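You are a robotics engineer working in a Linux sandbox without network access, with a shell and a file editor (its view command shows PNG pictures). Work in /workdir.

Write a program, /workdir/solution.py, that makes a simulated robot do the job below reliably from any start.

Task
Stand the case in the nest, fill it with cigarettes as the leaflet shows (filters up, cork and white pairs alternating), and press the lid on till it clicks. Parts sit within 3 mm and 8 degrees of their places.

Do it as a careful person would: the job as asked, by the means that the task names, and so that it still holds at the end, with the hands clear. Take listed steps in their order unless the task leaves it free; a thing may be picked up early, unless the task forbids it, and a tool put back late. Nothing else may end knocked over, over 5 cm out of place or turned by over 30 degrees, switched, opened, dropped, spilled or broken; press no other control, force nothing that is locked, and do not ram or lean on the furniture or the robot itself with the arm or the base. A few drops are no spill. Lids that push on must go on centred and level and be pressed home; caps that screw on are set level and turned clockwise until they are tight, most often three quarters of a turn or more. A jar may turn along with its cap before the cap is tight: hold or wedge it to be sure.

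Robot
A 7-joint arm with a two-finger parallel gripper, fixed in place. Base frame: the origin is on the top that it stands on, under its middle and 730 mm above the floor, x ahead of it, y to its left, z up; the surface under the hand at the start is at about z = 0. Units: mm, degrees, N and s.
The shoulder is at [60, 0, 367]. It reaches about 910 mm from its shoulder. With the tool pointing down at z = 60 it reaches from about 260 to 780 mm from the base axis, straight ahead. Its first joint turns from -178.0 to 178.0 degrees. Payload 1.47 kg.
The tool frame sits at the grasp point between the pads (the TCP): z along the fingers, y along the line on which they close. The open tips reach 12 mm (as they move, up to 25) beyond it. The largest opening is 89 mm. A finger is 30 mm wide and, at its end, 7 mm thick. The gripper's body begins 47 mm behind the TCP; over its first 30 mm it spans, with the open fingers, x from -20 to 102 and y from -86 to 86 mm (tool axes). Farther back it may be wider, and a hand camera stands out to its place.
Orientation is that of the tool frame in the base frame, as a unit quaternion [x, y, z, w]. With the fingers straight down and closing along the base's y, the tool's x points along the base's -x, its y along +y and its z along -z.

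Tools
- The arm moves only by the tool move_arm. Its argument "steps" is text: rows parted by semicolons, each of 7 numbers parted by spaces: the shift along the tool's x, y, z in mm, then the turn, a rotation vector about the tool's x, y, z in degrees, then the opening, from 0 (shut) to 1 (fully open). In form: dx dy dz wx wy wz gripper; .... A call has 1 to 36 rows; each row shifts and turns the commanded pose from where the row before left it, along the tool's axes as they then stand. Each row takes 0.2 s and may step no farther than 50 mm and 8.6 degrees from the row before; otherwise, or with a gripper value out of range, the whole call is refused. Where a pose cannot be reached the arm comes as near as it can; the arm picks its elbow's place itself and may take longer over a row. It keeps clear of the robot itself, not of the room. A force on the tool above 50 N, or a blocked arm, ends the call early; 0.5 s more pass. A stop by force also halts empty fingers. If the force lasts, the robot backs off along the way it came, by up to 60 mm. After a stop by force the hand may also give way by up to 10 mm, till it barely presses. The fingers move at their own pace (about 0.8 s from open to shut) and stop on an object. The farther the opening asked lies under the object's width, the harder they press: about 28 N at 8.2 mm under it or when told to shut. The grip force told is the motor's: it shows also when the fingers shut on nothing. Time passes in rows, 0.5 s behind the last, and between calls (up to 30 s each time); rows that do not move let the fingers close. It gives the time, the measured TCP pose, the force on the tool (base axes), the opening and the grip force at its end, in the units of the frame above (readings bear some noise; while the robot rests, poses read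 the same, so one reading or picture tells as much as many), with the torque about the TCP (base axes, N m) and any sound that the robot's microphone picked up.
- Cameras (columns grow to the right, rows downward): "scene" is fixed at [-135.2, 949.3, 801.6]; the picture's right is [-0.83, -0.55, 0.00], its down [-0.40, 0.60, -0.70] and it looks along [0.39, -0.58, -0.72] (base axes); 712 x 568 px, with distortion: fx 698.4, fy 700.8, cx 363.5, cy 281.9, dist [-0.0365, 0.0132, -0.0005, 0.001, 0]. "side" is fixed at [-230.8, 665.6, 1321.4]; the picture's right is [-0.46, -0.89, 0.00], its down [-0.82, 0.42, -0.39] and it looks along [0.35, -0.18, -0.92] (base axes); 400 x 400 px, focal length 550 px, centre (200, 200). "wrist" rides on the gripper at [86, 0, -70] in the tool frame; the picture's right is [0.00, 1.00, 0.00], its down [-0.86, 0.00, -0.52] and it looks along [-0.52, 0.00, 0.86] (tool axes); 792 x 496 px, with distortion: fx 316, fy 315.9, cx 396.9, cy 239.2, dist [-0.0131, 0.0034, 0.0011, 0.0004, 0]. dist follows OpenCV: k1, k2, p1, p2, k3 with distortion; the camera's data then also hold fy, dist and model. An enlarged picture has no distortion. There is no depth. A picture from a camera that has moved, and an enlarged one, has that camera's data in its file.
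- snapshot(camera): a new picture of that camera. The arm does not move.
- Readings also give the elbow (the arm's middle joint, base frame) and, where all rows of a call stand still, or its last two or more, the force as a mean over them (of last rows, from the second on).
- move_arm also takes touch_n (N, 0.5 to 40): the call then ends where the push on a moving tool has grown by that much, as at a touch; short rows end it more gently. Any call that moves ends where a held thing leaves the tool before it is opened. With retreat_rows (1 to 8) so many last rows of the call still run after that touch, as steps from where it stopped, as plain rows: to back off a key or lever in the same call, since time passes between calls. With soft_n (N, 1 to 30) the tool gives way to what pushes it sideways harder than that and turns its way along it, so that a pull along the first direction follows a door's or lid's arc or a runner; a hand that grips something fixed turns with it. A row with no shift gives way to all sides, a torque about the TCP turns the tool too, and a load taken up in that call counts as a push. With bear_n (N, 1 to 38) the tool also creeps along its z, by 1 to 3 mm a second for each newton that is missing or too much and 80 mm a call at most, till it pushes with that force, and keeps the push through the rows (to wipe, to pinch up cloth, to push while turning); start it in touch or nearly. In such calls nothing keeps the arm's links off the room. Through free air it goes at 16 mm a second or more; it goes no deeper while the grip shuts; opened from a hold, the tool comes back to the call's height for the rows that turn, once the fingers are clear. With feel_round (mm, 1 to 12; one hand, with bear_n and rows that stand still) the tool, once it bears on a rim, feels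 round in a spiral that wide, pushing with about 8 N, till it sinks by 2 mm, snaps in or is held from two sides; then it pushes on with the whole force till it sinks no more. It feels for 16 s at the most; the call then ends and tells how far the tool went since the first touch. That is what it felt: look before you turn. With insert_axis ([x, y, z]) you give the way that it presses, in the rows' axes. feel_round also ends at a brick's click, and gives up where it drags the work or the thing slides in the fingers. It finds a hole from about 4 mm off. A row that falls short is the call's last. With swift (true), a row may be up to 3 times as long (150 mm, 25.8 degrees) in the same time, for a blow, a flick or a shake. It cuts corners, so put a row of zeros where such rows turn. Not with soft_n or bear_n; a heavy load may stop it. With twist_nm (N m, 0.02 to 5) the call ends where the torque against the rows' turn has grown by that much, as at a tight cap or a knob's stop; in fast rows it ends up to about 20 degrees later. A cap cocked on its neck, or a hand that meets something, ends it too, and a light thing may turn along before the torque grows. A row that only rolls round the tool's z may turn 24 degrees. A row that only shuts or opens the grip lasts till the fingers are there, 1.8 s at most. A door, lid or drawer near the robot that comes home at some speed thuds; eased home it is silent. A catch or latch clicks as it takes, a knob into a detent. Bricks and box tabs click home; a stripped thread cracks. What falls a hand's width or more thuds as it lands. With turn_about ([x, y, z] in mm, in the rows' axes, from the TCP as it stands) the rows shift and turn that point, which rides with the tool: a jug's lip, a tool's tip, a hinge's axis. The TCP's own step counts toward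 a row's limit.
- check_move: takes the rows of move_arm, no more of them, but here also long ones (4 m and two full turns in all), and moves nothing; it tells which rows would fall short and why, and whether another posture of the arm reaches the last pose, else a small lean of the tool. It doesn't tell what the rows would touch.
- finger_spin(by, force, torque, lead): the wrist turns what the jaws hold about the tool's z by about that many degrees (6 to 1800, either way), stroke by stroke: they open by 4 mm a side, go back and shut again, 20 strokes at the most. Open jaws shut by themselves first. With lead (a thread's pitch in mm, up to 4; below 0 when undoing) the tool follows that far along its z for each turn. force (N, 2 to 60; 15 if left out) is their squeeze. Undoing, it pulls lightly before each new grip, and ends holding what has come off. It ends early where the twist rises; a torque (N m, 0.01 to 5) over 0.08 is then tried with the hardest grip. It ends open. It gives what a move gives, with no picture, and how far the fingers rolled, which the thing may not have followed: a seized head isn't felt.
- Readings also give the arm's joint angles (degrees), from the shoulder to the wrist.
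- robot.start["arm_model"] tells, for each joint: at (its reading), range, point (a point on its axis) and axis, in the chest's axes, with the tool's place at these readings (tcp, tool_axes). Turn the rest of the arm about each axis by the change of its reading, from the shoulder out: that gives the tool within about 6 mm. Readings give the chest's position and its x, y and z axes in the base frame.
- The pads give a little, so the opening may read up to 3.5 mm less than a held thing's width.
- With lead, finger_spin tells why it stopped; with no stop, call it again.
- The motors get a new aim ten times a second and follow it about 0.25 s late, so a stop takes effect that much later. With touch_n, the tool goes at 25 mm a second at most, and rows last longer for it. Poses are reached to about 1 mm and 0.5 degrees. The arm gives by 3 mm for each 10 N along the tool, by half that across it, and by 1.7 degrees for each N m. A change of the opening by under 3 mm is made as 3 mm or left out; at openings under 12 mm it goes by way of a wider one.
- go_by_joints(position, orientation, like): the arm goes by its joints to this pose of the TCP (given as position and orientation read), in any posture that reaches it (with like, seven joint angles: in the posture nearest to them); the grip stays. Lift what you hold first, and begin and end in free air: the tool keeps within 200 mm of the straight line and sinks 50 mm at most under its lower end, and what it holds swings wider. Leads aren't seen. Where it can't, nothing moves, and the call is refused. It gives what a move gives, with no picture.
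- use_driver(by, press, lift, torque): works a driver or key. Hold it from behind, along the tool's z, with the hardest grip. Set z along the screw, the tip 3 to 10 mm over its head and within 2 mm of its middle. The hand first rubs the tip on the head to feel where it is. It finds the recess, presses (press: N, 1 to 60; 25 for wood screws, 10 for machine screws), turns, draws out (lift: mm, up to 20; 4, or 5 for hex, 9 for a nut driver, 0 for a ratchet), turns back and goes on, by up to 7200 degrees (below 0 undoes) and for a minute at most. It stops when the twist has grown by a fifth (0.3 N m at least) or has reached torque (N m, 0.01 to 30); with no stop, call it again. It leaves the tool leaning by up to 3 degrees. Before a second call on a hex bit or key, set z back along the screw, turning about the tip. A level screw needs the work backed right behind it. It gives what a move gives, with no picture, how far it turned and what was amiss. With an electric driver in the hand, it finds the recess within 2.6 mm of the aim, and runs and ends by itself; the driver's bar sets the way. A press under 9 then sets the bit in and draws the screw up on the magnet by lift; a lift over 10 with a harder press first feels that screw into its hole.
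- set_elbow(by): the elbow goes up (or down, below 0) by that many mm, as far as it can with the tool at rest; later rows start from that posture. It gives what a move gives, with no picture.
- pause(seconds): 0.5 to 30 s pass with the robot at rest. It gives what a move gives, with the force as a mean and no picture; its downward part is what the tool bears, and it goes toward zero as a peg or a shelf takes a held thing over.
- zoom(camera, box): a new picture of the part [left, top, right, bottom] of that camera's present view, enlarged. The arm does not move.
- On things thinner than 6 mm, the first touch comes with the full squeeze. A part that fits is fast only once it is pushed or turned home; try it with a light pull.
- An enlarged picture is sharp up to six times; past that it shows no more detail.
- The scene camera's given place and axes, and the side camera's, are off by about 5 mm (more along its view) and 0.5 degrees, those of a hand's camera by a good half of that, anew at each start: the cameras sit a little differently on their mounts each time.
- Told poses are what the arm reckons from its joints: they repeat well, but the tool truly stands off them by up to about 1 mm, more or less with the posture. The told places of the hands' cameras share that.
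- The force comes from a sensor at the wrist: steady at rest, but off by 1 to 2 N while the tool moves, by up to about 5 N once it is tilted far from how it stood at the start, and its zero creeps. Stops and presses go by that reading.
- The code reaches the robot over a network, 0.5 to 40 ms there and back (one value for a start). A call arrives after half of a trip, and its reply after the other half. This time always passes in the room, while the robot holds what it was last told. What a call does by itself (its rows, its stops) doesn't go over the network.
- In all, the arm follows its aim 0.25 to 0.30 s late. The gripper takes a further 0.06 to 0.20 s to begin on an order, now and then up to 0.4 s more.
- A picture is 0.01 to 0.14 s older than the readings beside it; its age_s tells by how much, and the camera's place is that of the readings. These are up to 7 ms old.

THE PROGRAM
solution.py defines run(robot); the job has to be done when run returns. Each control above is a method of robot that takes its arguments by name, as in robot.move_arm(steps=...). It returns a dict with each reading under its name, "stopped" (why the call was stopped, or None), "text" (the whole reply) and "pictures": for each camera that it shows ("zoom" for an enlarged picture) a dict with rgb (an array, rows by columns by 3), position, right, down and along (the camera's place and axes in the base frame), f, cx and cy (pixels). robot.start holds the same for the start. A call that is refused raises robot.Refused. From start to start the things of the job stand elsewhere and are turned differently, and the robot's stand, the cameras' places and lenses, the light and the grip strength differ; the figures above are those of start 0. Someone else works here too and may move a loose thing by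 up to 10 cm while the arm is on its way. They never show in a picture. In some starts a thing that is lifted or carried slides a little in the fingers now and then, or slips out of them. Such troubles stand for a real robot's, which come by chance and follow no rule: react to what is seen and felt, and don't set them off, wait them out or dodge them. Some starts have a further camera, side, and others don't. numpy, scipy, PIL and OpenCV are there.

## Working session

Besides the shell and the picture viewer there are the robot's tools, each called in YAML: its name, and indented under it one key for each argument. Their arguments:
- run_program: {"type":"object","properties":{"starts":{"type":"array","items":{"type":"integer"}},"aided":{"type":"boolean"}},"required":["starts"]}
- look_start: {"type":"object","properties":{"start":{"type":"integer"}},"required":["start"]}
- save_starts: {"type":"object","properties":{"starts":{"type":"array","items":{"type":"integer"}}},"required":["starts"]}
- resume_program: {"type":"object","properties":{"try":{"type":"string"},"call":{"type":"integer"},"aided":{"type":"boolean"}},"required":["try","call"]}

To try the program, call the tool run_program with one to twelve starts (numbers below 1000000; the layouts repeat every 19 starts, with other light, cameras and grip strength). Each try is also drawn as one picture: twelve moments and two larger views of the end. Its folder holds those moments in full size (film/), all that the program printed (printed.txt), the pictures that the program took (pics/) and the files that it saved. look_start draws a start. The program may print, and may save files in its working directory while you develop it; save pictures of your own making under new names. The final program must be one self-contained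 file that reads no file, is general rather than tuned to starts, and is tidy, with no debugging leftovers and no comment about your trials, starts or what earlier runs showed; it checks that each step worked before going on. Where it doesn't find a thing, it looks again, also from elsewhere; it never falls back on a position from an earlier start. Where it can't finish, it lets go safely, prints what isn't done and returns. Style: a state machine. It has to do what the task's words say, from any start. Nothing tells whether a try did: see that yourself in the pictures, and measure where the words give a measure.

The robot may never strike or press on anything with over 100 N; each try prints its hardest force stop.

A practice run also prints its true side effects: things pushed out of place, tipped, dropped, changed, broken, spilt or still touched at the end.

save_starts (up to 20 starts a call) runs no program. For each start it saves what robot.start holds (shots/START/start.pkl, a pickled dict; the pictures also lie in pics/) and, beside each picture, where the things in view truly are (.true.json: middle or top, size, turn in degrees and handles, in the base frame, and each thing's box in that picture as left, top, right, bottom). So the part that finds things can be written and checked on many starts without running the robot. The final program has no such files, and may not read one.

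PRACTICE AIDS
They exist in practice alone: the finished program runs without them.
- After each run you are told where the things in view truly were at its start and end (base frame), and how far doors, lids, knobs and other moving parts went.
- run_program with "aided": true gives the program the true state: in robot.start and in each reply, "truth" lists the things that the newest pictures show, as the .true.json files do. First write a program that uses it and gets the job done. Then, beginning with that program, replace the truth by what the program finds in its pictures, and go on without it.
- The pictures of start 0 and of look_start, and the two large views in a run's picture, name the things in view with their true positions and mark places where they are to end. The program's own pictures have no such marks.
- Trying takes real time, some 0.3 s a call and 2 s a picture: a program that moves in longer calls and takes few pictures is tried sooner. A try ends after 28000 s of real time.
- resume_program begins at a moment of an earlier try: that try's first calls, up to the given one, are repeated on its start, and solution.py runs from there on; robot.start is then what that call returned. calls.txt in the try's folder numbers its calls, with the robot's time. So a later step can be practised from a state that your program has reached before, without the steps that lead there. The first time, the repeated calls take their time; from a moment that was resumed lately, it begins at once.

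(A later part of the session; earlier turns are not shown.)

```bash
cd /workdir/dev; cat p1_geometry.py p2_arm.py
```

```text
"""Stand a cigarette case in its nest, fill it as the leaflet shows and press the lid on.

Lengths are in mm, angles in degrees and forces in N. A pose is a 4 x 4 matrix in the base frame.
"""
import contextlib
import copy
import functools
import itertools

import cv2
import numpy as np
from scipy.spatial.transform import Rotation


class Setback(Exception):
    """A step did not work; the job looks again and tries anew."""


class Dropped(Setback):
    """The thing in the fingers is gone."""


# ---------------------------------------------------------------- geometry

UP = np.array([0.0, 0.0, 1.0])


def turn(vector):
    return cv2.Rodrigues(np.radians(np.asarray(vector, float)))[0]


def turn_vector(matrix):
    return Rotation.from_matrix(matrix).as_rotvec(degrees=True)


def turn_onto(a, b):
    """The shortest turn that takes direction a to direction b."""
    axis = np.cross(a, b)
    sine = np.linalg.norm(axis)
    return turn(axis / max(sine, 1e-9) * np.degrees(np.arctan2(sine, a @ b)))


def pose(axes=np.eye(3), place=(0, 0, 0)):
    result = np.eye(4)
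    result[:3, :3], result[:3, 3] = axes, place
    return result


def flat_pose(x, y, z, yaw):
    return pose(turn([0, 0, yaw]), (x, y, z))


def levelled(frame, height):
    """The pose stood upright, about the point that lies at that height on its z axis."""
    return flat_pose(*carry(frame, UP * height) - UP * height, bearing(frame[:3, 0]))


def shifted(frame, by):
    return pose(frame[:3, :3], frame[:3, 3] + by)


def inverse(frame):
    return pose(frame[:3, :3].T, -frame[:3, :3].T @ frame[:3, 3])


def carry(frame, points):
    return np.asarray(points, float) @ frame[:3, :3].T + frame[:3, 3]


def nudged(frame, step):
    """The pose moved by step: a shift and a turn, both along its own axes."""
    return frame @ pose(turn(step[3:]), step[:3])


def raised(frame, by):
    return shifted(frame, UP * by)


def backed(tool, by):
    return shifted(tool, -tool[:3, 2] * by)


def gap(a, b):
    """The distance and the angle between two poses."""
    return np.linalg.norm(a[:3, 3] - b[:3, 3]), np.linalg.norm(turn_vector(a[:3, :3].T @ b[:3, :3]))


def wrap(angle):
    return (angle + 180) % 360 - 180


def bearing(vector):
    return np.degrees(np.arctan2(vector[1], vector[0]))


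def level(angle):
    return np.array([np.cos(np.radians(angle)), np.sin(np.radians(angle)), 0.0])


def tilt(frame):
    return np.degrees(np.arccos(np.clip(frame[2, 2], -1, 1)))


def hand_axes(heading, pitch=0.0):
    """Tool axes with the camera on the side of heading; a positive pitch raises the camera."""
    return turn([0, 0, heading]) @ np.diag([1.0, -1, -1]) @ turn([0, pitch, 0])


def between(start, goal, share):
    twist = turn_vector(start[:3, :3].T @ goal[:3, :3])
    return pose(start[:3, :3] @ turn(twist * share), start[:3, 3] + (goal[:3, 3] - start[:3, 3]) * share)


def line(start, goal, step=40.0, step_angle=7.5):
    """Poses along the straight way from start (left out) to goal."""
    distance, angle = gap(start, goal)
    count = int(max(1, np.ceil(distance / step), np.ceil(angle / step_angle)))
    return [between(start, goal, share) for share in np.arange(1, count + 1) / count]


class Box:
    """A block between two corners, given in a frame of its own."""

    def __init__(self, low, high, frame=np.eye(4)):
        low, high = np.array(low, float), np.array(high, float)
        self.low, self.high = np.minimum(low, high), np.maximum(low, high)
        self.frame, self.back = frame, inverse(frame)
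        self.half, self.middle = (self.high - self.low) / 2, (self.high + self.low) / 2

    def at(self, frame):
        return Box(self.low, self.high, frame @ self.frame)

    def grown(self, by):
        return Box(self.low - by, self.high + by, self.frame)

    def bounds(self):
        """The lowest and the highest corner of the upright block that just holds it."""
        middle, half = carry(self.frame, self.middle), np.abs(self.frame[:3, :3]) @ self.half
        return middle - half, middle + half

    def corners(self):
        return carry(self.frame, list(itertools.product(*zip(self.low, self.high))))

    def distance(self, points):
        """How far the points are from the block; below zero inside it."""
        out = np.abs(carry(self.back, points) - self.middle) - self.half
        return np.linalg.norm(np.maximum(out, 0), axis=-1) + np.minimum(out.max(-1), 0)

    def hides(self, eye, points, slack=0.0):
        """Whether the block, shrunk by slack, lies between the eye and each point."""
        origin = carry(self.back, eye)
        rays = carry(self.back, points) - origin
        rays[np.abs(rays) < 1e-9] = 1e-9
        a, b = (self.low + slack - origin) / rays, (self.high - slack - origin) / rays
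        enter, leave = np.minimum(a, b).max(-1), np.maximum(a, b).min(-1)
        return (enter < leave) & (enter < 1) & (leave > 0)

    def faces(self, spacing):
        """For each face: points spread over it, its normal and the area that a point stands for."""
        counts = np.maximum(1, np.round(2 * self.half / spacing)).astype(int)
        for axis, side in itertools.product(range(3), (-1, 1)):
            ticks = [self.low[k] + 2 * self.half[k] * (np.arange(counts[k]) + 0.5) / counts[k] for k in range(3)]
            ticks[axis] = [self.middle[axis] + side * self.half[axis]]
            points = carry(self.frame, list(itertools.product(*ticks)))
            yield points, self.frame[:3, axis] * side, 4 * np.delete(self.half, axis).prod() / len(points)

    def skin(self, spacing):
        """Points all over the block's surface, its edges included."""
        counts = np.ceil(2 * self.half / spacing).astype(int) + 1
        grid = np.stack(np.meshgrid(*map(np.linspace, self.low, self.high, counts)), -1).reshape(-1, 3)
        return carry(self.frame, grid[((grid == self.low) | (grid == self.high)).any(1)])


def block(x, y, z_low, z_high, at=(0, 0)):
    """An upright block of x by y about the point at."""
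    return Box((at[0] - x / 2, at[1] - y / 2, z_low), (at[0] + x / 2, at[1] + y / 2, z_high))


# ---------------------------------------------------------------- the robot

FULL_OPENING = 88.9
CAMERA_MOUNT = pose(np.array([[0, 1, 0], [-0.8566, 0, -0.516], [-0.516, 0, 0.8566]]).T, (86.3, 0, -70.2))
ROBOT_STAND = [Box((-135, -152, 0), (158, 215, 101)), block(50, 50, 100, 1200, at=(-96, 160))]
HAND_BODY = [Box((-21, -52, -78), (21, 52, -47)), Box((-30, -52, -110), (30, 52, -78)),
             Box((-39, -56, -175), (39, 56, -110)), Box((-56, -18, -135), (-30, 18, -80)),
             Box((70, -20, -97), (104, 20, -56)), Box((30, -10, -130), (75, 10, -80))]
EASY_LOW = np.array([-170, -110, -170, 33, -115, -70, -168])
EASY_HIGH = np.array([170, 112, 170, 178, 115, 150, 168])


def finger_reach(opening):
    """How far the finger tips stand beyond the TCP; the fingers swing on links."""
    return np.sqrt(55.0 ** 2 - (opening / 2 - 9) ** 2) - 29.9


def finger_boxes(opening):
    pad, tip = opening / 2, finger_reach(opening)
    parts = [(15, 0, 7, 18, 0), (15, 0, 14, 40, 18), (16, 0, 27, 52, 38), (12, -12, 42, 85, 52)]
    return [Box((-x, side * (pad + inner), tip - back), (x, side * (pad + outer), tip - front))
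            for x, inner, outer, back, front in parts for side in (-1, 1)]


def hand_boxes(opening):
    return finger_boxes(opening) + HAND_BODY


def skin_balls(boxes, spacing, radius):
    """Rows of x, y, z and a radius: balls that cover the blocks' surfaces."""
    points = np.vstack([box.skin(spacing) for box in boxes])
    return np.c_[points, np.full(len(points), radius)]


def carry_balls(frame, balls):
    return np.c_[carry(frame, balls[:, :3]), balls[:, 3]]


@functools.cache
def hand_balls(opening):
    return np.vstack([skin_balls(finger_boxes(opening), 7, 0), skin_balls(HAND_BODY, 12, 5)])


class Kinematics:
    """The arm as robot.start describes it, for trying out motions before they are made."""

    def __init__(self, start):
        model = start["arm_model"]
        chest = np.array(start["chest position"])
        self.rest = np.array(model["at"])
        self.points, self.axes = np.array(model["point"]) + chest, np.array(model["axis"])
        self.tool = pose(Rotation.from_matrix(np.array(model["tool_axes"]).T).as_matrix(), model["tcp"] + chest)
        self.shoulder = self.points[0]

    def forward(self, joints):
        """The tool's pose, and a point on each joint's axis with that axis."""
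        axes, place = np.eye(3), np.zeros(3)
        points, directions = np.zeros((7, 3)), np.zeros((7, 3))
        for k, angle in enumerate(joints - self.rest):
            points[k], directions[k] = axes @ self.points[k] + place, axes @ self.axes[k]
            axes = axes @ turn(self.axes[k] * angle)
            place = points[k] - axes @ self.points[k]
        return pose(axes, place) @ self.tool, points, directions

    def solve(self, goal, joints, rounds=8):
        """Joint angles for the pose that are near the given ones; None where the arm is not at ease."""
        for _ in range(rounds):
            tool, points, axes = self.forward(joints)
            error = np.r_[(goal[:3, 3] - tool[:3, 3]) / 300, cv2.Rodrigues(goal[:3, :3] @ tool[:3, :3].T)[0][:, 0]]
            if np.linalg.norm(error) < 0.003:
                return joints if ((joints > EASY_LOW) & (joints < EASY_HIGH)).all() else None
            jacobian = np.vstack([np.cross(axes, tool[:3, 3] - points).T / 300, axes.T])
            step = jacobian.T @ np.linalg.solve(jacobian @ jacobian.T + 1e-4 * np.eye(6), error)
            joints = joints + np.degrees(step) * min(1, 0.35 / np.abs(step).max())
        return None

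    def plain_posture(self, goal):
        """Joint angles for the pose with the elbow up, or None."""
        azimuth = bearing(goal[:3, 3] - self.shoulder)
        roll = wrap(azimuth - bearing(np.cross(UP, goal[:3, 1])))
        return self.solve(goal, np.array([azimuth, 15, 0, 115, 0, 50, roll]), rounds=25)

    def links(self, joints):
        """Balls that cover the elbow, the forearm and the wrist."""
        tool, points, axes = self.forward(joints)
        forearm = points[4] - np.linspace(0, 340, 9)[:, None] * axes[4]
        wrist = carry(tool, [(0, 0, -190), (0, 0, -225), (0, 0, -260)])
        return np.c_[np.vstack([points[3], forearm, wrist]), np.r_[68, 64, 64, np.full(7, 56), 44, 50, 50]]

    def swing(self, start, goal):
        """Poses that go round the shoulder from start to goal and keep the last joint off its stop."""
        def polar(frame):
            out = frame[:3, 3] - self.shoulder
            axes = turn([0, 0, -bearing(out)]) @ frame[:3, :3]
            lean = turn_onto(-UP, axes[:, 2])
            return np.r_[bearing(out), np.hypot(*out[:2]), frame[2, 3], bearing(lean.T @ axes[:, 0]), turn_vector(lean)]

        def part_way(s):
            azimuth, radius, height, heading, *lean = a + (b - a) * s
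            place = np.r_[self.shoulder[:2], height] + level(azimuth) * radius
            return pose(turn([0, 0, azimuth]) @ turn(lean) @ hand_axes(heading), place)

        a, b = polar(start), polar(goal)
        steps = np.array([gap(part_way(s), part_way(s + 0.125)) for s in np.arange(8) / 8]).max(0) * 8
        count = int(max(1, np.ceil(steps[0] / 40), np.ceil(steps[1] / 7.5)))
        return [part_way(s) for s in np.arange(1, count + 1) / count]


class Arm:
    """Moves the tool along lists of poses and keeps the newest readings."""

    def __init__(self, robot):
        self.robot = robot
        self.kinematics = Kinematics(robot.start)
        self.clicks = 0
        self.holding = False
        self.read(robot.start)
        self.aim, self.opening = self.tool, min(self.width, FULL_OPENING)

    @property
    def frame(self):
        return self.tool

    def read(self, reply):
        self.tool = pose(Rotation.from_quat(reply["orientation"]).as_matrix(), reply["position"])
        self.joints = np.array(reply["joint angles"])
        self.force = np.array(reply["contact_force"])
        self.width = reply["width"]
        self.stopped = reply["stopped"]
        self.clicks += any(sound in str(reply.get("heard")) for sound in ("snap", "click"))

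    def rows(self, poses):
        rows = []
        for before, after in zip([self.aim] + poses, poses):
            step = inverse(before) @ after
            numbers = [*step[:3, 3], *turn_vector(step[:3, :3]), min(1, self.opening / FULL_OPENING)]
            rows.append(" ".join(f"{number:.4f}" for number in numbers))
        return "; ".join(rows)

    def follow(self, poses, **options):
        """Go through the poses; False where the robot stopped early.

        The rows count from the commanded pose, which is not told. aim estimates it: a reading in free air
        scatters round it, and after a stop it lies where the tool got."""
        while poses:
            poses = line(self.aim, poses[0], 48, 8.4) + poses[1:]
            part, poses = poses[:36], poses[36:]
            self.read(self.robot.move_arm(steps=self.rows(part), **options))
            distance, angle = gap(self.tool, part[-1])
            stopped = self.stopped or distance > 15 or angle > 4
            free = np.linalg.norm(self.force) < 5
            if stopped or (free and (distance > 2.5 or angle > 1)):
                self.aim = self.tool
            else:
                self.aim = between(part[-1], self.tool, 0.3 * free)
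            if self.holding:
                self.check_hold(stopped)
            if stopped:
                return False
        return True

    def check_hold(self, wait):
        """Raise Dropped if the fingers have closed on nothing; wait gives them the time to do so."""
        if wait:
            self.rest()
        if self.width < self.opening + 1.3:
            self.holding = False
            raise Dropped("the thing slipped out of the fingers")

    def move(self, goal, step=25.0, **options):
        """Take the tool straight to the goal; False where it was stopped."""
        return self.follow(line(self.aim, goal, step), **options)

    def slide(self, by, step=25.0, **options):
        return self.move(shifted(self.aim, by), step, **options)

    def open_to(self, opening):
        self.holding, self.opening = False, opening
        self.follow([self.aim])

    def grip(self, width, squeeze):
        """Shut the fingers on a thing of that width; False where they found something else."""
        self.open_to(width - squeeze)
        self.holding = self.opening + squeeze / 2 < self.width < width + squeeze * 0.6
        return self.holding

    def rest(self, seconds=0.5):
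        self.read(self.robot.pause(seconds=seconds))

    def untwist(self, goal, slack=0):
        """Go by the joints to a pose in free air and end with the elbow up, unless they are within slack of that."""
        like = self.kinematics.plain_posture(goal)
        if like is None or np.abs(self.joints - like).max() < slack:
            return
        with contextlib.suppress(self.robot.Refused):
            self.read(self.robot.go_by_joints(position=goal[:3, 3].tolist(), like=like.tolist(),
                                              orientation=Rotation.from_matrix(goal[:3, :3]).as_quat().tolist()))
            self.aim = self.tool
```

```bash
cd /workdir/dev; cat p3_shapes.py
```

```text
# ---------------------------------------------------------------- the things

CIGARETTE_LENGTH, CIGARETTE_WIDTH, FILTER_LENGTH = 100.0, 8.0, 30.0
CELL_PITCH, CELL_MOUTH = 12.6, 11.3
CASE_WIDTH, CASE_DEPTH, CASE_SHOULDER, CASE_HEIGHT, CASE_FLOOR = 72.5, 34.8, 60.0, 72.0, 4.0
LID_HEIGHT = 48.0
NEST_FLOOR, NEST_HEIGHT = 14.0, 36.0
BOARD_TOP, RACK_TOP = 11.0, 46.0
HALF_TURN = flat_pose(0, 0, 0, 180)
CASE_SEAT = flat_pose(0, 0, NEST_FLOOR, 0)
LID_SEAT = flat_pose(0, 0, CASE_SHOULDER, 0)
# The leaflet's pattern, by column and row, in the order of its steps.
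CELLS = {(column, row): "white" if column % 2 else "cork" for column in (-2, 0, 2, -1, 1) for row in (-1, 1)}
END_FOR_END = pose(turn([180, 0, 0]), (0, 0, CIGARETTE_LENGTH))


def rectangle(x, y, z, at=(0, 0)):
    corners = [(at[0] + i * x / 2, at[1] + j * y / 2, z) for i, j in ((-1, -1), (1, -1), (1, 1), (-1, 1))]
    return list(zip(corners, corners[1:] + corners[:1]))


def posts(x, y, z_low, z_high):
    return [((i * x / 2, j * y / 2, z_low), (i * x / 2, j * y / 2, z_high)) for i in (-1, 1) for j in (-1, 1)]


class Grasp:
    """A way to hold a thing, from the tool's axes and the middle of the finger tips in the thing's frame.

    tool is where the hand goes, held is where it is once the fingers have shut. With a skew the two differ:
    the hand comes in aslant, and the pads tip the thing as they shut."""

    def __init__(self, axes, tips, width, worth, play=16, skew=0):
        self.held = pose(axes, tips - axes[:, 2] * finger_reach(width))
        pads = pose(place=(0, 0, finger_reach(width) - 9))
        self.tool = self.held @ pads @ pose(turn([skew, 0, 0])) @ inverse(pads) if skew else self.held
        self.width, self.opening, self.worth = width, min(width + play, FULL_OPENING), worth


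def points_along(edges):
    """Rows of a point and a direction, spread along straight edges."""
    rows = []
    for a, b in np.array(edges, float):
        length = np.linalg.norm(b - a)
        rows += [np.r_[a + (b - a) / length * along, (b - a) / length]
                 for along in np.linspace(1.8, length - 1.8, max(2, int(length / 2.5)))]
    return np.array(rows).reshape(-1, 6)


class Shape:
    """What a thing looks like: solid blocks, painted patches and sharp edges, all in its own frame."""

    rests = [np.eye(4)]
    twins = [np.eye(4), HALF_TURN]
    floors = (0, 0)
    telltale = None

    def __init__(self, name, solids, spacing, edges=(), mark=None):
        self.name = name
        self.boxes = [box for box, _ in solids]
        self.corners = np.vstack([box.corners() for box in self.boxes])
        self.middle = (self.corners.min(0) + self.corners.max(0)) / 2
        self.radius = np.linalg.norm(self.corners - self.middle, axis=1).max()
        self.patches = {}
        for box, paint in solids:
            for points, normal, area in box.faces(spacing):
                bare = np.min([other.distance(points + normal * 0.5) for other in self.boxes], axis=0) > 0
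                for point in points[bare]:
                    self.add_patch(point, normal * area, mark(point, normal, paint) if mark else paint)
        self.sharp_edges = self.all_edges = points_along(edges)

    def add_patch(self, point, facing, paint):
        """A spot of paint; facing is its normal times its weight."""
        if paint:
            self.patches.setdefault(paint, []).append(np.r_[point, facing])

    def add_apron(self, x, y, spacing, paint):
        """Expect that paint on the table along a rectangle round the thing."""
        for a, b in np.array(rectangle(x, y, 0)):
            for point in np.linspace(a, b, int(np.linalg.norm(b - a) / spacing), endpoint=False):
                self.add_patch(point, UP * spacing ** 2, paint)

    def solids(self, frame):
        return [box.at(frame) for box in self.boxes]

    def outline(self, eye, rough):
        """Points on the edges, and the edges' directions there; rounded edges serve for a rough fit only."""
        return np.hsplit(self.all_edges if rough else self.sharp_edges, 2)

    def centre(self, frame):
        return carry(frame, self.middle)

    def nearest_twin(self, frame, other):
        """Of the poses that look the same as frame, the one that is turned least from the other."""
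        return min((frame @ twin for twin in self.twins), key=lambda twin: gap(twin, other)[1])

    def resting(self, rest, x, y, yaw, floor=0.0):
        """The pose in which it lies on the floor in the way of rest, with its middle over x, y."""
        frame = flat_pose(0, 0, 0, yaw) @ rest
        return shifted(frame, np.r_[[x, y] - self.centre(frame)[:2], floor - carry(frame, self.corners)[:, 2].min()])


class Packet(Shape):
    """The case or its lid. The frame is in the middle of the lower end, with x along the width."""

    rests = [np.eye(4), pose(turn([90, 0, 0])), pose(turn([0, 90, 0])), pose(turn([180, 0, 0]))]
    floors = (0, BOARD_TOP + 1)
    telltale = ("navy or gold", 35, 55)
    squeeze = 9

    def grasps(self):
        """The ways to take it by two opposite faces of its blue part."""
        body, grasps = self.boxes[0], []
        variants = [*itertools.product((11, 17, 25, 32), (0, -9, 9), (16, 8), (0,)),
                    *itertools.product((17, 24), (0,), (20,), (-14, -7, 7, 14))]
        for axis, side, angle in itertools.product(range(3), (-1, 1), np.arange(0, 360, 7.5)):
            across, width = np.eye(3)[axis] * side, np.ptp(self.corners[:, axis])
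            ahead = turn(across * angle) @ np.eye(3)[axis - 1]
            axes = np.c_[np.cross(across, ahead), across, ahead]
            for depth, aside, play, skew in variants:
                tips = body.middle + ahead * (depth - (body.half / np.maximum(np.abs(ahead), 1e-6)).min()) + axes[:, 0] * aside
                tips[axis] = self.middle[axis]
                worth = (2, 0, -6)[axis] - abs(depth - 25) / 4 - abs(aside) / 3 - (play < 16) * 4 - abs(skew)
                grasps.append(Grasp(axes, tips, width, worth, play, skew))
        return grasps


class Cigarette(Shape):
    """Its frame is at the lit end, with z towards the filter."""

    rests = [pose(turn([90, 0, 0]))]
    twins = [flat_pose(0, 0, 0, angle) for angle in range(0, 360, 15)]
    squeeze = 3

    def __init__(self, kind):
        super().__init__(kind + " cigarette", [(block(7, 7, 0, CIGARETTE_LENGTH), None)], 50)
        self.kind = kind

    def grasps(self):
        """The ways to take it: by the filter from its end or with a corner of the fingers, or across the paper."""
        grasps = []
        for twin in self.twins:
            for pitch in (0, 10, 20, 30, 45, -15, -30):
                grasps.append(Grasp(twin[:3, :3] @ hand_axes(0, pitch), UP * (CIGARETTE_LENGTH - 18), CIGARETTE_WIDTH, 0))
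            for pitch, beyond, play in itertools.product((35, 45, 55, 65, -45, -55), (3.2, 1.7), (16, 8)):
                axes = twin[:3, :3] @ hand_axes(0, pitch)
                corner = np.sign(pitch) * twin[:3, 0] * beyond + UP * (CIGARETTE_LENGTH - 14)
                worth = 2 * beyond - 14 - (play < 16) * 4
                grasps.append(Grasp(axes, corner - np.sign(pitch) * 15 * axes[:, 0], CIGARETTE_WIDTH, worth, play))
            for height, pitch, play in itertools.product((50, 20, 80), (90, -90), (16, 8)):
                axes = twin[:3, :3] @ hand_axes(0, pitch)
                worth = -10 - abs(height - 50) / 15 - (play < 16) * 4
                grasps.append(Grasp(axes, UP * height + 3.2 * axes[:, 2], CIGARETTE_WIDTH, worth, play))
        return grasps

    def squared(self, frame):
        """The same pose, rolled so that its y axis is level."""
        return pose(turn([0, 0, bearing(frame[:3, 2])]) @ turn([0, tilt(frame), 0]), frame[:3, 3])

    def outline(self, eye, rough):
        radius, ahead = CIGARETTE_WIDTH / 2, bearing(eye)
        spread = np.degrees(np.arccos(min(1, radius / np.hypot(*eye[:2]))))
        points = [level(ahead + side * spread) * radius + UP * z for side in (-1, 1) for z in np.arange(2, 99, 2.5)]
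        directions = [UP] * len(points)
        for z in (0, CIGARETTE_LENGTH - FILTER_LENGTH, CIGARETTE_LENGTH):
            end_seen = (z == 0 and eye[2] < 0) or (z == CIGARETTE_LENGTH and eye[2] > z)
            for angle in ahead + np.linspace(-55, 55, 9) + 180 * end_seen:
                points.append(level(angle) * radius + UP * z)
                directions.append(level(angle + 90))
        return np.array(points), np.array(directions)


def cell_seat(column, row):
    """The pose of a cigarette in a cell, in the case's frame."""
    return pose(place=(column * CELL_PITCH, row * CELL_PITCH / 2, CASE_FLOOR))


def make_case():
    def mark(point, normal, paint):
        label = paint == "blue" and abs(normal[1]) > 0.5 and abs(point[0]) < 29 and 16 < point[2] < 37
        return "label" if label else paint

    edges = rectangle(CASE_WIDTH, CASE_DEPTH, 0) + rectangle(CASE_WIDTH, CASE_DEPTH, CASE_SHOULDER)
    edges += posts(CASE_WIDTH, CASE_DEPTH, 0, CASE_SHOULDER) + rectangle(66.1, 28.2, CASE_SHOULDER)
    edges += posts(66.1, 28.2, CASE_SHOULDER, 69) + rectangle(64.2, 26.3, CASE_HEIGHT)
    for cell in CELLS:
        edges += rectangle(CELL_MOUTH, CELL_MOUTH, CASE_HEIGHT, cell_seat(*cell)[:2, 3])
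    solids = [(block(CASE_WIDTH, CASE_DEPTH, 0, CASE_SHOULDER), "blue"), (block(66, 28, CASE_SHOULDER, CASE_HEIGHT), "gold")]
    return Packet("case", solids, 6, edges, mark)


def make_lid():
    def mark(point, normal, paint):
        if abs(normal[1]) > 0.5 and abs(point[0]) < 29 and 29 < point[2] < 38:
            return "print"
        if abs(normal[1]) > 0.5 and abs(point[0]) < 5 and 7 < point[2] < 21:
            return None
        return "hollow" if normal[2] < -0.5 else paint

    edges = rectangle(CASE_WIDTH, CASE_DEPTH, 0) + rectangle(CASE_WIDTH, CASE_DEPTH, LID_HEIGHT)
    edges += posts(CASE_WIDTH, CASE_DEPTH, 0, LID_HEIGHT)
    lid = Packet("lid", [(block(CASE_WIDTH, CASE_DEPTH, 0, LID_HEIGHT), "blue")], 6, edges, mark)
    for side, x, z in itertools.product((-1, 1), (-2, 2), (11, 14, 17)):
        lid.add_patch((x, side * CASE_DEPTH / 2, z), (0, side * 70, 0), "gold")
    return lid


def make_nest():
    edges = rectangle(90.7, 53, NEST_HEIGHT) + rectangle(79.3, 41.4, NEST_HEIGHT)
    nest = Shape("nest", [(block(140, 96, 0, 12), "grey"), (block(90.7, 53, 12, NEST_HEIGHT), "grey")], 9, edges)
    nest.all_edges = points_along(edges + rectangle(139.4, 95.4, 11.5))
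    nest.telltale = ("grey", 20, 100)
    nest.add_apron(175, 131, 12, "table")
    return nest


def make_stand(kind):
    rows, places = {"cork": ((-40, 40), (-55, 0, 55)), "white": ((40,), (-75, -25, 25, 75))}[kind]
    solids = [(block(210, 160, 0, BOARD_TOP), "wood")]
    solids += [(block(places[-1] * 2 + 40, 24, BOARD_TOP, RACK_TOP, (0, row)), "wood") for row in rows]
    stand = Shape(kind + " stand", solids, 14)
    stand.add_apron(245, 195, 16, "table")
    stand.kind, stand.twins, stand.telltale = kind, Shape.twins[:len(rows)], ("wood", 15, 150)
    stand.slots = [flat_pose(x, y, BOARD_TOP, 0) for y in rows for x in places]
    for slot, z, angle in itertools.product(stand.slots, range(44, 100, 8), (0, 90, 180, 270)):
        paint = FILTER_PAINT[kind] if z > CIGARETTE_LENGTH - FILTER_LENGTH else "paper"
        stand.add_patch(carry(slot, UP * z), level(angle) * 250, paint + " stick")
    return stand


def make_leaflet():
    """Its frame is at the middle of the lower edge, with y towards the back."""
    sheet = pose(turn([-27.3, 0, 0]))
    leaflet = Shape("leaflet", [(Box((-210, 0, 0), (210, 5, 298), sheet), None), (Box((-210, 0, 0), (210, 190, 5)), None)], 200)
    for x, z in itertools.product(np.arange(-222, 223, 12), np.arange(-18, 320, 12)):
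        edge = min(210 - abs(x), z, 298 - z)
        if z > 0 and abs(edge) < 19:
            leaflet.add_patch(carry(sheet, (x, 0, z)), -sheet[:3, 1] * 144, "paper" if edge > 0 else "not paper")
        elif z < 0:
            leaflet.add_patch((x, z, 0), UP * 144, "table")
        elif x % 36 == 6 and z % 36 == 6:
            leaflet.add_patch(carry(sheet, (x, 0, z)), -sheet[:3, 1] * 400, "paper")
    return leaflet


FILTER_PAINT = {"cork": "cork", "white": "paper"}
CASE, LID, NEST, LEAFLET = make_case(), make_lid(), make_nest(), make_leaflet()
STANDS = {kind: make_stand(kind) for kind in FILTER_PAINT}
CIGARETTES = {kind: Cigarette(kind) for kind in FILTER_PAINT}
```

```bash
cd /workdir/dev; cat p4_vision.py
```

```text
# ---------------------------------------------------------------- seeing

# Doubts: how far a pose may be off, in shifts along x, y, z and in turns about them.
ON_THE_TABLE = (5, 5, 0.2, 0.1, 0.1, 3)
IN_THE_NEST = (1.5, 1.5, 0.2, 0, 0, 1)
IN_THE_RACK = (2, 2, 0.3, 0.3, 0.3, 0)
IN_A_CELL = (1, 1, 2, 0.7, 0.7, 0)
IN_THE_FINGERS = (2.5, 0.4, 3, 0.4, 5, 0.4)
JUST_SEEN = (1.5, 1.5, 0.8, 0.6, 0.6, 1)
FREE = (5, 5, 5, 8, 8, 8)
FIXED = (0,) * 6
WOBBLE = 0.5


def ramp(values, zero, one):
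    return np.clip((values - zero) / (one - zero), 0, 1)


def log_colours(rgb):
    """Per pixel: redness, blueness and brightness, on a logarithmic scale."""
    red, green, blue = cv2.split(np.log(cv2.GaussianBlur(rgb.astype(np.float32), (0, 0), 0.8) + 2))
    return np.dstack([red - green, blue - green, green])


def table_colour(views):
    """The colour of the green table top as one camera shows it; all paints are judged against it."""
    colours = np.vstack([log_colours(view.rgb)[::4, ::4].reshape(-1, 3) for view in views])
    colours = colours[colours[:, 2] > 3.8]
    greenness = colours[:, 0] + colours[:, 1]
    return np.median(colours[(greenness < np.percentile(greenness, 12) + 0.08) & (colours[:, 0] < -0.05)], axis=0)


class Camera:
    """What has been learnt about a camera: its colour cast, and how far it sits off its told place."""

    def __init__(self):
        self.table = np.array([-0.2, -0.13, 4.8])
        self.offset = np.eye(4)
        self.doubt = (4, 4, 7, 0.5, 0.5, 0.5)


class View:
    """One picture, free of distortion, with the blocks that stand in front of the things in it."""

    def __init__(self, picture, camera, blinds=()):
        self.camera, self.blinds = camera, list(blinds)
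        axes = np.array([picture["right"], picture["down"], picture["along"]]).T
        self.told = pose(Rotation.from_matrix(axes).as_matrix(), picture["position"])
        self.focal, self.centre = picture["f"], np.array([picture["cx"], picture["cy"]])
        self.rgb = picture["rgb"]
        if picture.get("dist") is not None:
            def lens(fy):
                return np.array([[self.focal, 0, self.centre[0]], [0, fy, self.centre[1]], [0, 0, 1]])
            self.rgb = cv2.undistort(self.rgb, lens(picture["fy"]), np.array(picture["dist"], float), None, lens(self.focal))
        self.size = np.array(self.rgb.shape[1::-1])
        self.paints = {}

    def smooth(self):
        return np.sqrt(cv2.GaussianBlur(self.rgb.astype(np.float32), (0, 0), 0.9))

    def known(self):
        """A mask of the pixels that tell something about the things."""
        known = ~self.cover(self.blinds)
        known[[0, -1]] = known[:, [0, -1]] = False
        return known

    @property
    def frame(self):
        return self.told @ self.camera.offset

    def project(self, points, frame=None):
        return self.pixels(carry(inverse(self.frame if frame is None else frame), points))

    def shows(self, points, margin=3, blinds=()):
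        pixels = self.project(points)
        seen = ((pixels > margin) & (pixels < self.size - margin)).all(-1)
        for box in [*self.blinds, *blinds]:
            seen &= ~box.hides(self.frame[:3, 3], points)
        return seen

    def cover(self, boxes):
        """A mask of the pixels that the blocks take up."""
        mask = np.zeros(self.rgb.shape[:2], np.uint8)
        for box in boxes:
            skin = box.skin(box.half.max() / 3)
            skin = skin[carry(inverse(self.frame), skin)[:, 2] > 15]
            if len(skin):
                cv2.fillConvexPoly(mask, cv2.convexHull(self.project(skin).round().astype(np.int32)), 1)
        return mask > 0

    def without(self, boxes):
        """The same view with more blocks blanked out."""
        view = copy.copy(self)
        view.blinds, view.known = self.blinds + boxes, self.known & ~self.cover(boxes)
        return view

    def look_up(self, paint, pixels):
        if not self.paints:
            width = CIGARETTE_WIDTH * self.focal * max(0.3, -self.told[2, 2]) / self.told[2, 3]
            maps = paint_maps(log_colours(self.rgb) - self.camera.table - (0.2, 0.13, 0), width)
            self.paints.update({name: np.int8(np.round(80 * np.clip(value, -1.5, 1.5))) for name, value in maps.items()})
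        spots = np.clip(pixels + 0.5, 0, self.size - 1).astype(np.intp)
        index = spots[..., 1] * self.size[0] + spots[..., 0]
        return self.paints[paint].take(index) / np.float32(80), self.known.take(index)

    def sample(self, paint, pixels):
        """For each pixel, from -1 to 1: how much it speaks for that paint; 0 where nothing can be told."""
        evidence, known = self.look_up(paint, pixels)
        return evidence * known

    def pixels(self, points):
        """Where points that are given in the camera's own frame show."""
        return points[..., :2] / np.maximum(points[..., 2:], 1) * self.focal + self.centre


def paint_maps(colours, width):
    """The evidence for each paint, from colours in which white paper has no redness and no blueness.

    width is that of a cigarette on the table, in pixels."""
    red, blue, light = cv2.split(colours.astype(np.float32))
    neutral = ramp(np.hypot(red, blue - 0.02), 0.15, 0.09)
    table = ramp(np.hypot(red + 0.2, (blue + 0.13) * 1.1), 0.16, 0.09)
    paper = neutral * ramp(light, 0.1, 0.35)
    grey = ramp(np.hypot(red + 0.01, blue - 0.05), 0.13, 0.08) * ramp(light, -1.4, -0.9) * ramp(light, 0.75, 0.5)
    warm = ramp(blue, -0.12, -0.2) * ramp(red, -0.06, 0.02)
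    gold = warm * ramp(red + 0.42 * blue, 0.02, -0.02) * ramp(blue, -0.2, -0.28)
    cork = ramp(red, 0.27, 0.36) * ramp(blue, -0.35, -0.5) * (1 - gold)
    wood = warm * ramp(red, 0.08, 0.14) * (1 - gold) * (1 - cork)
    bluish = ramp(blue, 0.08, 0.17) * ramp(red, 0.0, -0.06)
    cloth = bluish * ramp(blue + 1.2 * red, 0.03, -0.03) * ramp(blue, 0.47, 0.38) * ramp(light, -0.75, -0.45)
    navy = bluish * (1 - cloth)
    sheen = ramp(blue, -0.16, -0.06) * (1 - table) * (1 - cloth)
    dark = ramp(light, -0.9, -1.4)
    stick = neutral * ramp(light, -0.35, -0.05)
    whiteness = light + np.minimum(np.minimum(red, blue), 0)
    ridge = cv2.morphologyEx(whiteness, cv2.MORPH_TOPHAT, np.ones((int(2.5 * width) | 1,) * 2))
    return {"whiteness": whiteness, "streak": stick * ramp(ridge, 0.15, 0.4), "blueness": 2 * blue,
            "table": 2 * table - 1 + dark * (1 - table), "wood": 2 * wood - 1, "cloth": cloth,
            "grey": 2 * grey - 1, "paper": 2 * stick - 1, "not paper": 1 - 2 * paper,
            "gold": 3 * gold - 1.5 + 0.7 * wood, "cork": 2 * cork - 1 + 0.6 * wood,
            "paper stick": stick, "cork stick": cork,
            "blue": np.maximum(2 * navy + 0.6 * cloth, np.maximum(1.3 * sheen, 0.9 * dark)) - 1,
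            "navy or gold": 2 * np.maximum(navy, gold) - 1,
            "hollow": np.maximum(2 * navy, 1.3 * dark) - 1,
            "label": 2 * np.maximum(neutral, 0.45 * (1 - table)) - 1, "print": 2 * np.maximum(navy, 0.7 * sheen) - 1}


def paint_score(shape, frames, views):
    """For each pose: the area over which the views show the shape's paints, less that where they don't."""
    frames = np.asarray(frames, np.float32)
    total = np.zeros(len(frames))
    for view in views:
        seen = inverse(view.frame).astype(np.float32) @ frames
        axes, place = seen[:, :3, :3].transpose(0, 2, 1), seen[:, None, :3, 3]
        for paint, patches in shape.patches.items():
            patches = np.asarray(patches, np.float32)
            points = patches[:, :3] @ axes + place
            area = -np.einsum("npk,npk->np", patches[:, 3:] @ axes, points) / np.linalg.norm(points, axis=-1)
            total += (np.maximum(area, 0) * view.sample(paint, view.pixels(points))).sum(1)
    return total / len(views)


def paint_match(shape, frame, views, others=()):
    """The share of the shape, as the views would show it, that has the right paint: from -1 to 1."""
    score = area = 0.0
    for view, (paint, patches) in itertools.product(views, shape.patches.items()):
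        patches = np.array(patches)
        points = carry(frame, patches[:, :3])
        rays = view.frame[:3, 3] - points
        facing = (patches[:, 3:] @ frame[:3, :3].T * rays).sum(1) / np.linalg.norm(rays, axis=1)
        weights = np.maximum(facing, 0) * view.shows(points, blinds=others)
        score, area = score + weights @ view.sample(paint, view.project(points)), area + weights.sum()
    return score / max(area, 300.0)


STATIONS = np.r_[0, np.arange(2.5, CIGARETTE_LENGTH, 5), CIGARETTE_LENGTH].astype(np.float32)
STATION_WEIGHTS = np.r_[2, np.ones(len(STATIONS) - 2), 4]


def stick_evidence(shape, frames, view):
    """For each pose of a cigarette and each station along it: how well it stands out from what is beside it."""
    def stands_out(paint, inner, outer):
        (a, a_known), (b, b_known) = view.look_up(paint, view.pixels(inner)), view.look_up(paint, view.pixels(outer))
        return np.clip((a - b) / (0.3 if paint == "whiteness" else 0.6), -0.5, 1) * a_known * b_known

    def flanks(paint, points):
        wide = [stands_out(paint, points, points + side * 9 * across) for side in (-1, 1)]
        snug = [stands_out(paint, points + side * 2.2 * across, points + side * 6 * across) for side in (-1, 1)]
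        return (np.minimum(*wide) + np.minimum(*snug)) / 2

    seen = (inverse(view.frame) @ frames).astype(np.float32)
    axis = seen[:, None, :3, 2]
    points = seen[:, None, :3, 3] + STATIONS[:, None] * axis
    ray = points[:, 10:11] / np.linalg.norm(points[:, 10:11], axis=-1, keepdims=True)
    across = np.cross(axis, ray)
    across /= np.linalg.norm(across, axis=-1, keepdims=True) + 1e-6
    outward = np.cross(ray, across) * np.float32([[-1], [1]])
    ends = points[:, [0, -1]] + outward * np.abs((axis * ray).sum(-1, keepdims=True)) * CIGARETTE_WIDTH / 2
    tips = stands_out("whiteness", ends - 2.5 * outward, ends + 2.5 * outward)
    joint = np.searchsorted(STATIONS, CIGARETTE_LENGTH - FILTER_LENGTH)
    filter_paint = "cork stick" if shape.kind == "cork" else "whiteness"
    if shape.kind == "cork":
        tips[:, 1] = np.maximum(tips[:, 1], stands_out(filter_paint, ends - 1.2 * outward, ends + 2.5 * outward)[:, 1])
    return np.c_[tips[:, 0], flanks("whiteness", points[:, 1:joint]), flanks(filter_paint, points[:, joint:-1]), tips[:, 1]]


def score(shape, frames, views):
    """For each pose: how much the views speak for it."""
    if isinstance(shape, Cigarette):
        return np.mean([stick_evidence(shape, frames, view) @ STATION_WEIGHTS for view in views], axis=0)
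    return paint_score(shape, frames, views)


def match(shape, frame, views, others=()):
    """From -1 to 1: how well the part of the shape that the views would show agrees with them."""
    if not isinstance(shape, Cigarette):
        return paint_match(shape, frame, views, others)
    weights = [STATION_WEIGHTS * view.shows(carry(frame, STATIONS[:, None] * UP), blinds=others) for view in views]
    evidence = [stick_evidence(shape, frame[None], view)[0] for view in views]
    return np.sum(np.multiply(weights, evidence)) / max(np.sum(weights), 6)


def polish(shape, frame, judge, spread, floors=None, about=None, rounds=9, count=90):
    """Improve a pose by trying others round it; judge scores a list of poses. Gives the pose and its score.

    spread is a doubt as for fit_edges. With floors (lowest, highest), the lowest corner is kept between them."""
    def varied(steps):
        moves = np.tile(np.eye(4), (len(steps), 1, 1))
        moves[:, :3, :3], moves[:, :3, 3] = Rotation.from_rotvec(steps[:, 3:], degrees=True).as_matrix(), steps[:, :3]
        frames = about @ moves @ inverse(about) @ frame
        if floors:
            lowest = (frames[:, 2, :3] @ shape.corners.T).min(1) + frames[:, 2, 3]
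            frames[:, 2, 3] += np.clip(lowest, *floors) - lowest
        return frames

    about = pose(place=shape.centre(frame)) if about is None else about
    random = np.random.default_rng(0)
    middle, spread = np.zeros(6), np.array(spread, float)
    for _ in range(rounds):
        steps = middle + random.normal(size=(count, 6)) * spread * (np.arange(count) > 0)[:, None]
        best = steps[np.argsort(-judge(varied(steps)))[:count // 8]]
        middle, spread = best.mean(0), 0.55 * spread + 0.36 * np.sqrt(((best - middle) ** 2).mean(0))
    return varied(middle[None])[0], judge(varied(middle[None]))[0]


def judge_of(shape, views):
    return lambda frames: score(shape, frames, views)


def likely_places(views, paint, height, size, area, count, blinds=()):
    """The spots on the table where most of a paint is seen at that height; area is (x, y, reach)."""
    ticks = np.arange(-area[2], area[2] + 1, 5.0)
    grid = np.stack(np.meshgrid(ticks + area[0], ticks + area[1], [height], indexing="ij"), -1)[:, :, 0]
    evidence = witnesses = 0
    for view in views:
        shown = view.shows(grid, blinds=blinds)
        evidence, witnesses = evidence + shown * np.maximum(view.sample(paint, view.project(grid)), -0.3), witnesses + shown
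    window = (int(size / 5) | 1,) * 2
    seen = cv2.blur(np.maximum(evidence, 0) / (witnesses + 1), window)
    contrast = seen - 0.5 * cv2.blur(seen, (2 * window[0] + 1,) * 2)
    contrast[(np.hypot(grid[..., 0], grid[..., 1]) > 1000) | (ROBOT_STAND[0].distance(grid) < 0)] = 0
    places = []
    while len(places) < count and contrast.max() > 0.004:
        places.append(grid[np.unravel_index(contrast.argmax(), contrast.shape)][:2])
        contrast[np.linalg.norm(grid[..., :2] - places[-1], axis=-1) < 0.7 * size] = 0
    return places


def search(shape, views, places, stride, floors=(0, 0), rests=None, keep=4):
    """Poses of the shape near the places that fit the paints, best first, each with its score."""
    loose = floors[1] > floors[0]
    shifts = stride * np.array(list(itertools.product((-1, 0, 1), (-1, 0, 1), (0,))))
    starts = []
    for place, rest in itertools.product(places, rests or shape.rests):
        turned = [shape.resting(rest, *place, yaw, np.mean(floors)) for yaw in range(0, 360, 15)]
        frames = [shifted(frame, shift) for frame in turned for shift in shifts]
        scores = paint_score(shape, frames, views).reshape(2, -1)
        starts += [(half.max(), frames[k * len(half) + half.argmax()]) for k, half in enumerate(scores)]
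    spread = np.array([0.7 * stride, 0.7 * stride, 4 * loose, 5 * loose, 5 * loose, 8])
    starts.sort(key=lambda start: -start[0])
    found = [polish(shape, frame, judge_of(shape, views), spread, floors) for _, frame in starts[:2 * keep]]
    return sorted(found, key=lambda result: -result[1])[:keep]


def search_stick(shape, views, places, keep):
    """Poses of a cigarette that pass near the places and fit the views, best first, each with its score."""
    random, count, found = np.random.default_rng(0), 2500, []
    for place in places:
        slopes = random.uniform(-60, 90, count) * (random.random(count) < 0.5)
        frames = np.tile(np.eye(4), (count, 1, 1))
        frames[:, :3, :3] = Rotation.from_euler("yz", np.c_[90 - slopes, random.uniform(0, 360, count)], degrees=True).as_matrix()
        frames[:, :3, 3] = place + random.normal(0, 3.5, (count, 3)) - frames[:, :3, 2] * random.uniform(10, 90, (count, 1))
        scores = score(shape, frames, views)
        found += [(frames[k], scores[k]) for k in np.argsort(-scores)[:2]]
    found.sort(key=lambda result: -result[1])
    found = [polish(shape, frame, judge_of(shape, views), (5, 5, 3, 4, 4, 4), (0, 120), rounds=12) for frame, _ in found[:3 * keep]]
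    return sorted(found, key=lambda result: -result[1])


def match_edges(shape, frame, view, hunt, reach, others=()):
    """Pair the visible points of the shape's outline with edges in the picture.

    The outline as a whole may lie up to hunt mm off, and each point up to reach mm more. Gives the points,
    their normals in the picture, the edges' places along these, and how many points were tried."""
    eye = view.frame[:3, 3]
    own, directions = shape.outline(carry(inverse(frame), eye), hunt > 0)
    points = carry(frame, own)
    scale = view.focal / np.linalg.norm(shape.centre(frame) - eye)
    hunt, reach = hunt * scale, max(2.0, reach * scale)
    seen = view.shows(points, reach + 4, others)
    for box in shape.solids(frame):
        seen &= ~box.hides(eye, points, slack=0.8)
    pixels = view.project(points)
    along = view.project(points + directions @ frame[:3, :3].T) - pixels
    seen &= np.linalg.norm(along, axis=1) > 0.2 * scale
    own, pixels, along = own[seen], pixels[seen], along[seen]
    if not len(own):
        return own, pixels, np.zeros(0), 0
    along /= np.linalg.norm(along, axis=1, keepdims=True)
    normals = along[:, ::-1] * (1, -1)
    ticks, strengths, offsets = edge_profiles(view, pixels, normals, hunt + reach)
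    expected = np.zeros(len(own))
    if hunt:
        nearby = cv2.dilate(strengths, np.ones((1, 2 * int(reach) + 1)))
        nearby = cv2.GaussianBlur(nearby, (4 * int(reach) + 1, 1), reach)
        shifts = np.array([shift for shift in itertools.product(np.linspace(-hunt, hunt, 21), repeat=2)
                           if np.hypot(*shift) <= hunt])
        columns = np.round((shifts @ normals.T - ticks[0]) * 2).astype(int)
        votes = nearby[np.arange(len(own)), columns].sum(1) * (1 - 0.15 * (shifts ** 2).sum(1) / hunt ** 2)
        expected = normals @ shifts[votes.argmax()]
    away = (ticks - expected[:, None]) / reach
    pull = strengths * np.exp(-away ** 2) * (np.abs(away) <= 1)
    found = pull.max(1) > 0
    places = (pixels * normals).sum(1) + offsets[np.arange(len(own)), pull.argmax(1)]
    return own[found], normals[found], places[found], len(own)


def edge_profiles(view, pixels, normals, span):
    """Along each normal, in steps of half a pixel: the strength of any edge there, and its exact place."""
    ticks = np.arange(-np.ceil(span) - 2, np.ceil(span) + 2.1, 0.5)
    profile = 0
    for side in (-1.5, 0, 1.5):
        spots = (pixels + normals[:, ::-1] * (side, -side))[:, None] + normals[:, None] * ticks[:, None]
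        profile = profile + cv2.remap(view.smooth, spots.astype(np.float32), None, cv2.INTER_LINEAR,
                                      borderMode=cv2.BORDER_REPLICATE) / 3
    slope, ticks = np.linalg.norm(profile[:, 3:] - profile[:, :-3], axis=-1), ticks[1:-4] + 0.75
    before, here, after = slope[:, :-2], slope[:, 1:-1], slope[:, 2:]
    peaks = (here > before) & (here >= after) & (here > 0.13)
    bend = np.minimum(before - 2 * here + after, -1e-6)
    return ticks, peaks * np.sqrt(np.minimum(here, 1.5)), ticks + 0.25 * (before - after) / bend


def edge_errors(frame, view, matches, offset):
    """In mm, how far each point of the outline lies from the edge that it was paired with."""
    own, normals, places, _ = matches
    points, eye = carry(frame, own), view.told @ offset
    depth = np.linalg.norm(points - eye[:3, 3], axis=1)
    return ((view.project(points, eye) * normals).sum(1) - places) * depth / view.focal


def least_squares(errors, doubt, tolerances, start):
    """The step that makes the errors small, outliers aside, and stays within about doubt of zero."""
    step, free = start.copy(), doubt > 0
    for tolerance in tolerances:
        now = errors(step)
        jacobian = np.array([(errors(step + 0.01 * unit) - now) / 0.01 for unit in np.eye(len(step))[free]]).T
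        weights = 0.1 / (1 + (now / tolerance) ** 2) ** 2 / tolerances[-1] ** 2
        normal = jacobian.T * weights @ jacobian + np.diag(doubt[free] ** -2)
        step[free] -= np.linalg.solve(normal, jacobian.T * weights @ now + step[free] / doubt[free] ** 2)
    return step


def fit_edges(shape, frame, views, doubt, hunt, others=(), about=None, camera=None, wobble=0):
    """Fit a pose that is up to hunt mm off to the edges in the views.

    doubt holds for shifts and turns of the frame about, by default upright at the shape's middle. With a camera,
    its offset is fitted too. Each view may be off by about wobble mm. Gives the pose and the share of the outline
    that lies on edges; that tends to a half where hardly any of the outline shows."""
    about = pose(place=shape.centre(frame)) if about is None else about
    prior, mount = inverse(about) @ frame, camera and camera.offset
    doubt = np.r_[doubt, camera.doubt if camera else FIXED, np.full(3 * len(views), wobble)].astype(float)
    moved = np.zeros(len(doubt))

    def frames(step):
        common = nudged(about, step[:6]) @ prior
        return [shifted(common, shift) for shift in step[12:].reshape(-1, 3)]

    def errors(step):
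        offsets = [nudged(mount, step[6:12]) if view.camera is camera else view.camera.offset for view in views]
        return np.concatenate([edge_errors(*seen) for seen in zip(frames(step), views, matches, offsets)])

    for share, reach in ((1, 0.8 + hunt / 4), (0.6, 0.8 + hunt / 6), (0.3, 0.8 + hunt / 12), (0, 0.8), (0, 0.55), (0, 0.45)):
        matches = [match_edges(shape, frame, view, hunt * share, reach, others) for frame, view in zip(frames(moved), views)]
        moved = least_squares(errors, doubt, reach * 0.45 + hunt * share * np.array([1, 0.2, 0]), moved)
        if camera:
            camera.offset = nudged(mount, moved[6:12])
    good, tried = (np.abs(errors(moved)) < 0.35).sum(), sum(count for *_, count in matches)
    return nudged(about, moved[:6]) @ prior, (good + max(0, 20 - tried) / 2) / max(20, tried)


def merit(shape, fit, views, others):
    """How good a fit is, which is a pose and its share of good edges: 3 at the most."""
    return 2 * fit[1] + match(shape, fit[0], views, others)


def refine(shape, frame, views, doubt, hunt, others, about=None, wobble=0):
    """Fit a pose to the edges, both as it is and as the paints would have it. Gives the better fit and its share."""
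    wide = 1.5 * np.array(doubt)
    starts = [frame] + [polish(shape, frame, judge_of(shape, views), wide * size, about=about, count=160)[0] for size in (1, 2)]
    fits = [fit_edges(shape, start, views, doubt, hunt, others, about, wobble=wobble) for start in starts]
    return fits[np.argmax(np.add([merit(shape, fit, views, others) for fit in fits], (0.1, 0, 0)))]


def identify(shape, guess, views, others):
    """The pose of a case, lid or nest near the guess that fits close views best, with its share of good edges."""
    doubt = FREE if isinstance(shape, Packet) else ON_THE_TABLE
    starts = [guess]
    for frame, _ in search(shape, views, [shape.centre(guess)[:2]], 7, shape.floors, keep=3):
        rest = max(shape.rests, key=lambda rest: abs(rest[2, :3] @ frame[2, :3]) + 0.1 * rest[2, 2] * frame[2, 2])
        flat = pose(turn_onto(frame[:3, :3] @ rest[2, :3] * np.sign(rest[2, :3] @ frame[2, :3]), UP) @ frame[:3, :3])
        flats = [shape.resting(flat, *shape.centre(frame)[:2], 0, floor) for floor in set(shape.floors)]
        starts += [frame] + [polish(shape, start, judge_of(shape, views), (3, 3, 0, 0, 0, 3), rounds=5)[0] for start in flats]
    starts = [fit_edges(shape, start, views, doubt, 5, others, wobble=WOBBLE)[0] for start in starts]
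    fits = [fit_edges(shape, start, views, doubt, 2, others, wobble=WOBBLE) for start in starts]
    return max(fits, key=lambda fit: merit(shape, fit, views, others))


def ring_strength(frame, views):
    """How clearly the views show the gold ring that a white cigarette has where its filter begins."""
    heights, total = np.arange(-10, 10, 0.2), 0.0
    for view in views:
        eye = carry(inverse(frame), view.frame[:3, 3])
        lines = [level(bearing(eye) + angle) * CIGARETTE_WIDTH / 2 for angle in (-30, -15, 0, 15, 30)]
        points = np.array(lines)[:, None] + UP * (CIGARETTE_LENGTH - FILTER_LENGTH + heights[:, None])
        blueness = view.sample("blueness", view.project(carry(frame, points))).mean(0)
        total += np.median(blueness) - blueness[np.abs(heights) < 4].min()
    return total


def identify_stick(shape, guess, views, others):
    """The pose of a cigarette near the guess that fits close views best, with its share of good edges."""
    frame, share = refine(shape, guess, views, (3, 3, 2, 2, 2, 2), 3, others, wobble=WOBBLE)
    if shape.kind == "white" and tilt(frame) > 30 and ring_strength(frame @ END_FOR_END, views) > ring_strength(frame, views):
        frame = frame @ END_FOR_END
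    for floor in (0, BOARD_TOP):
        middle = np.r_[shape.centre(frame)[:2], floor + CIGARETTE_WIDTH / 2]
        if abs(tilt(frame) - 90) < 3.5 and abs(shape.centre(frame)[2] - middle[2]) < 3.5:
            axes = turn([0, 0, bearing(frame[:3, 2])]) @ turn([0, 90, 0])
            frame = fit_edges(shape, pose(axes, middle - axes @ shape.middle), views, (2, 2, 0, 0, 0, 2), 2, others, wobble=WOBBLE)[0]
    return shape.squared(frame), share
```

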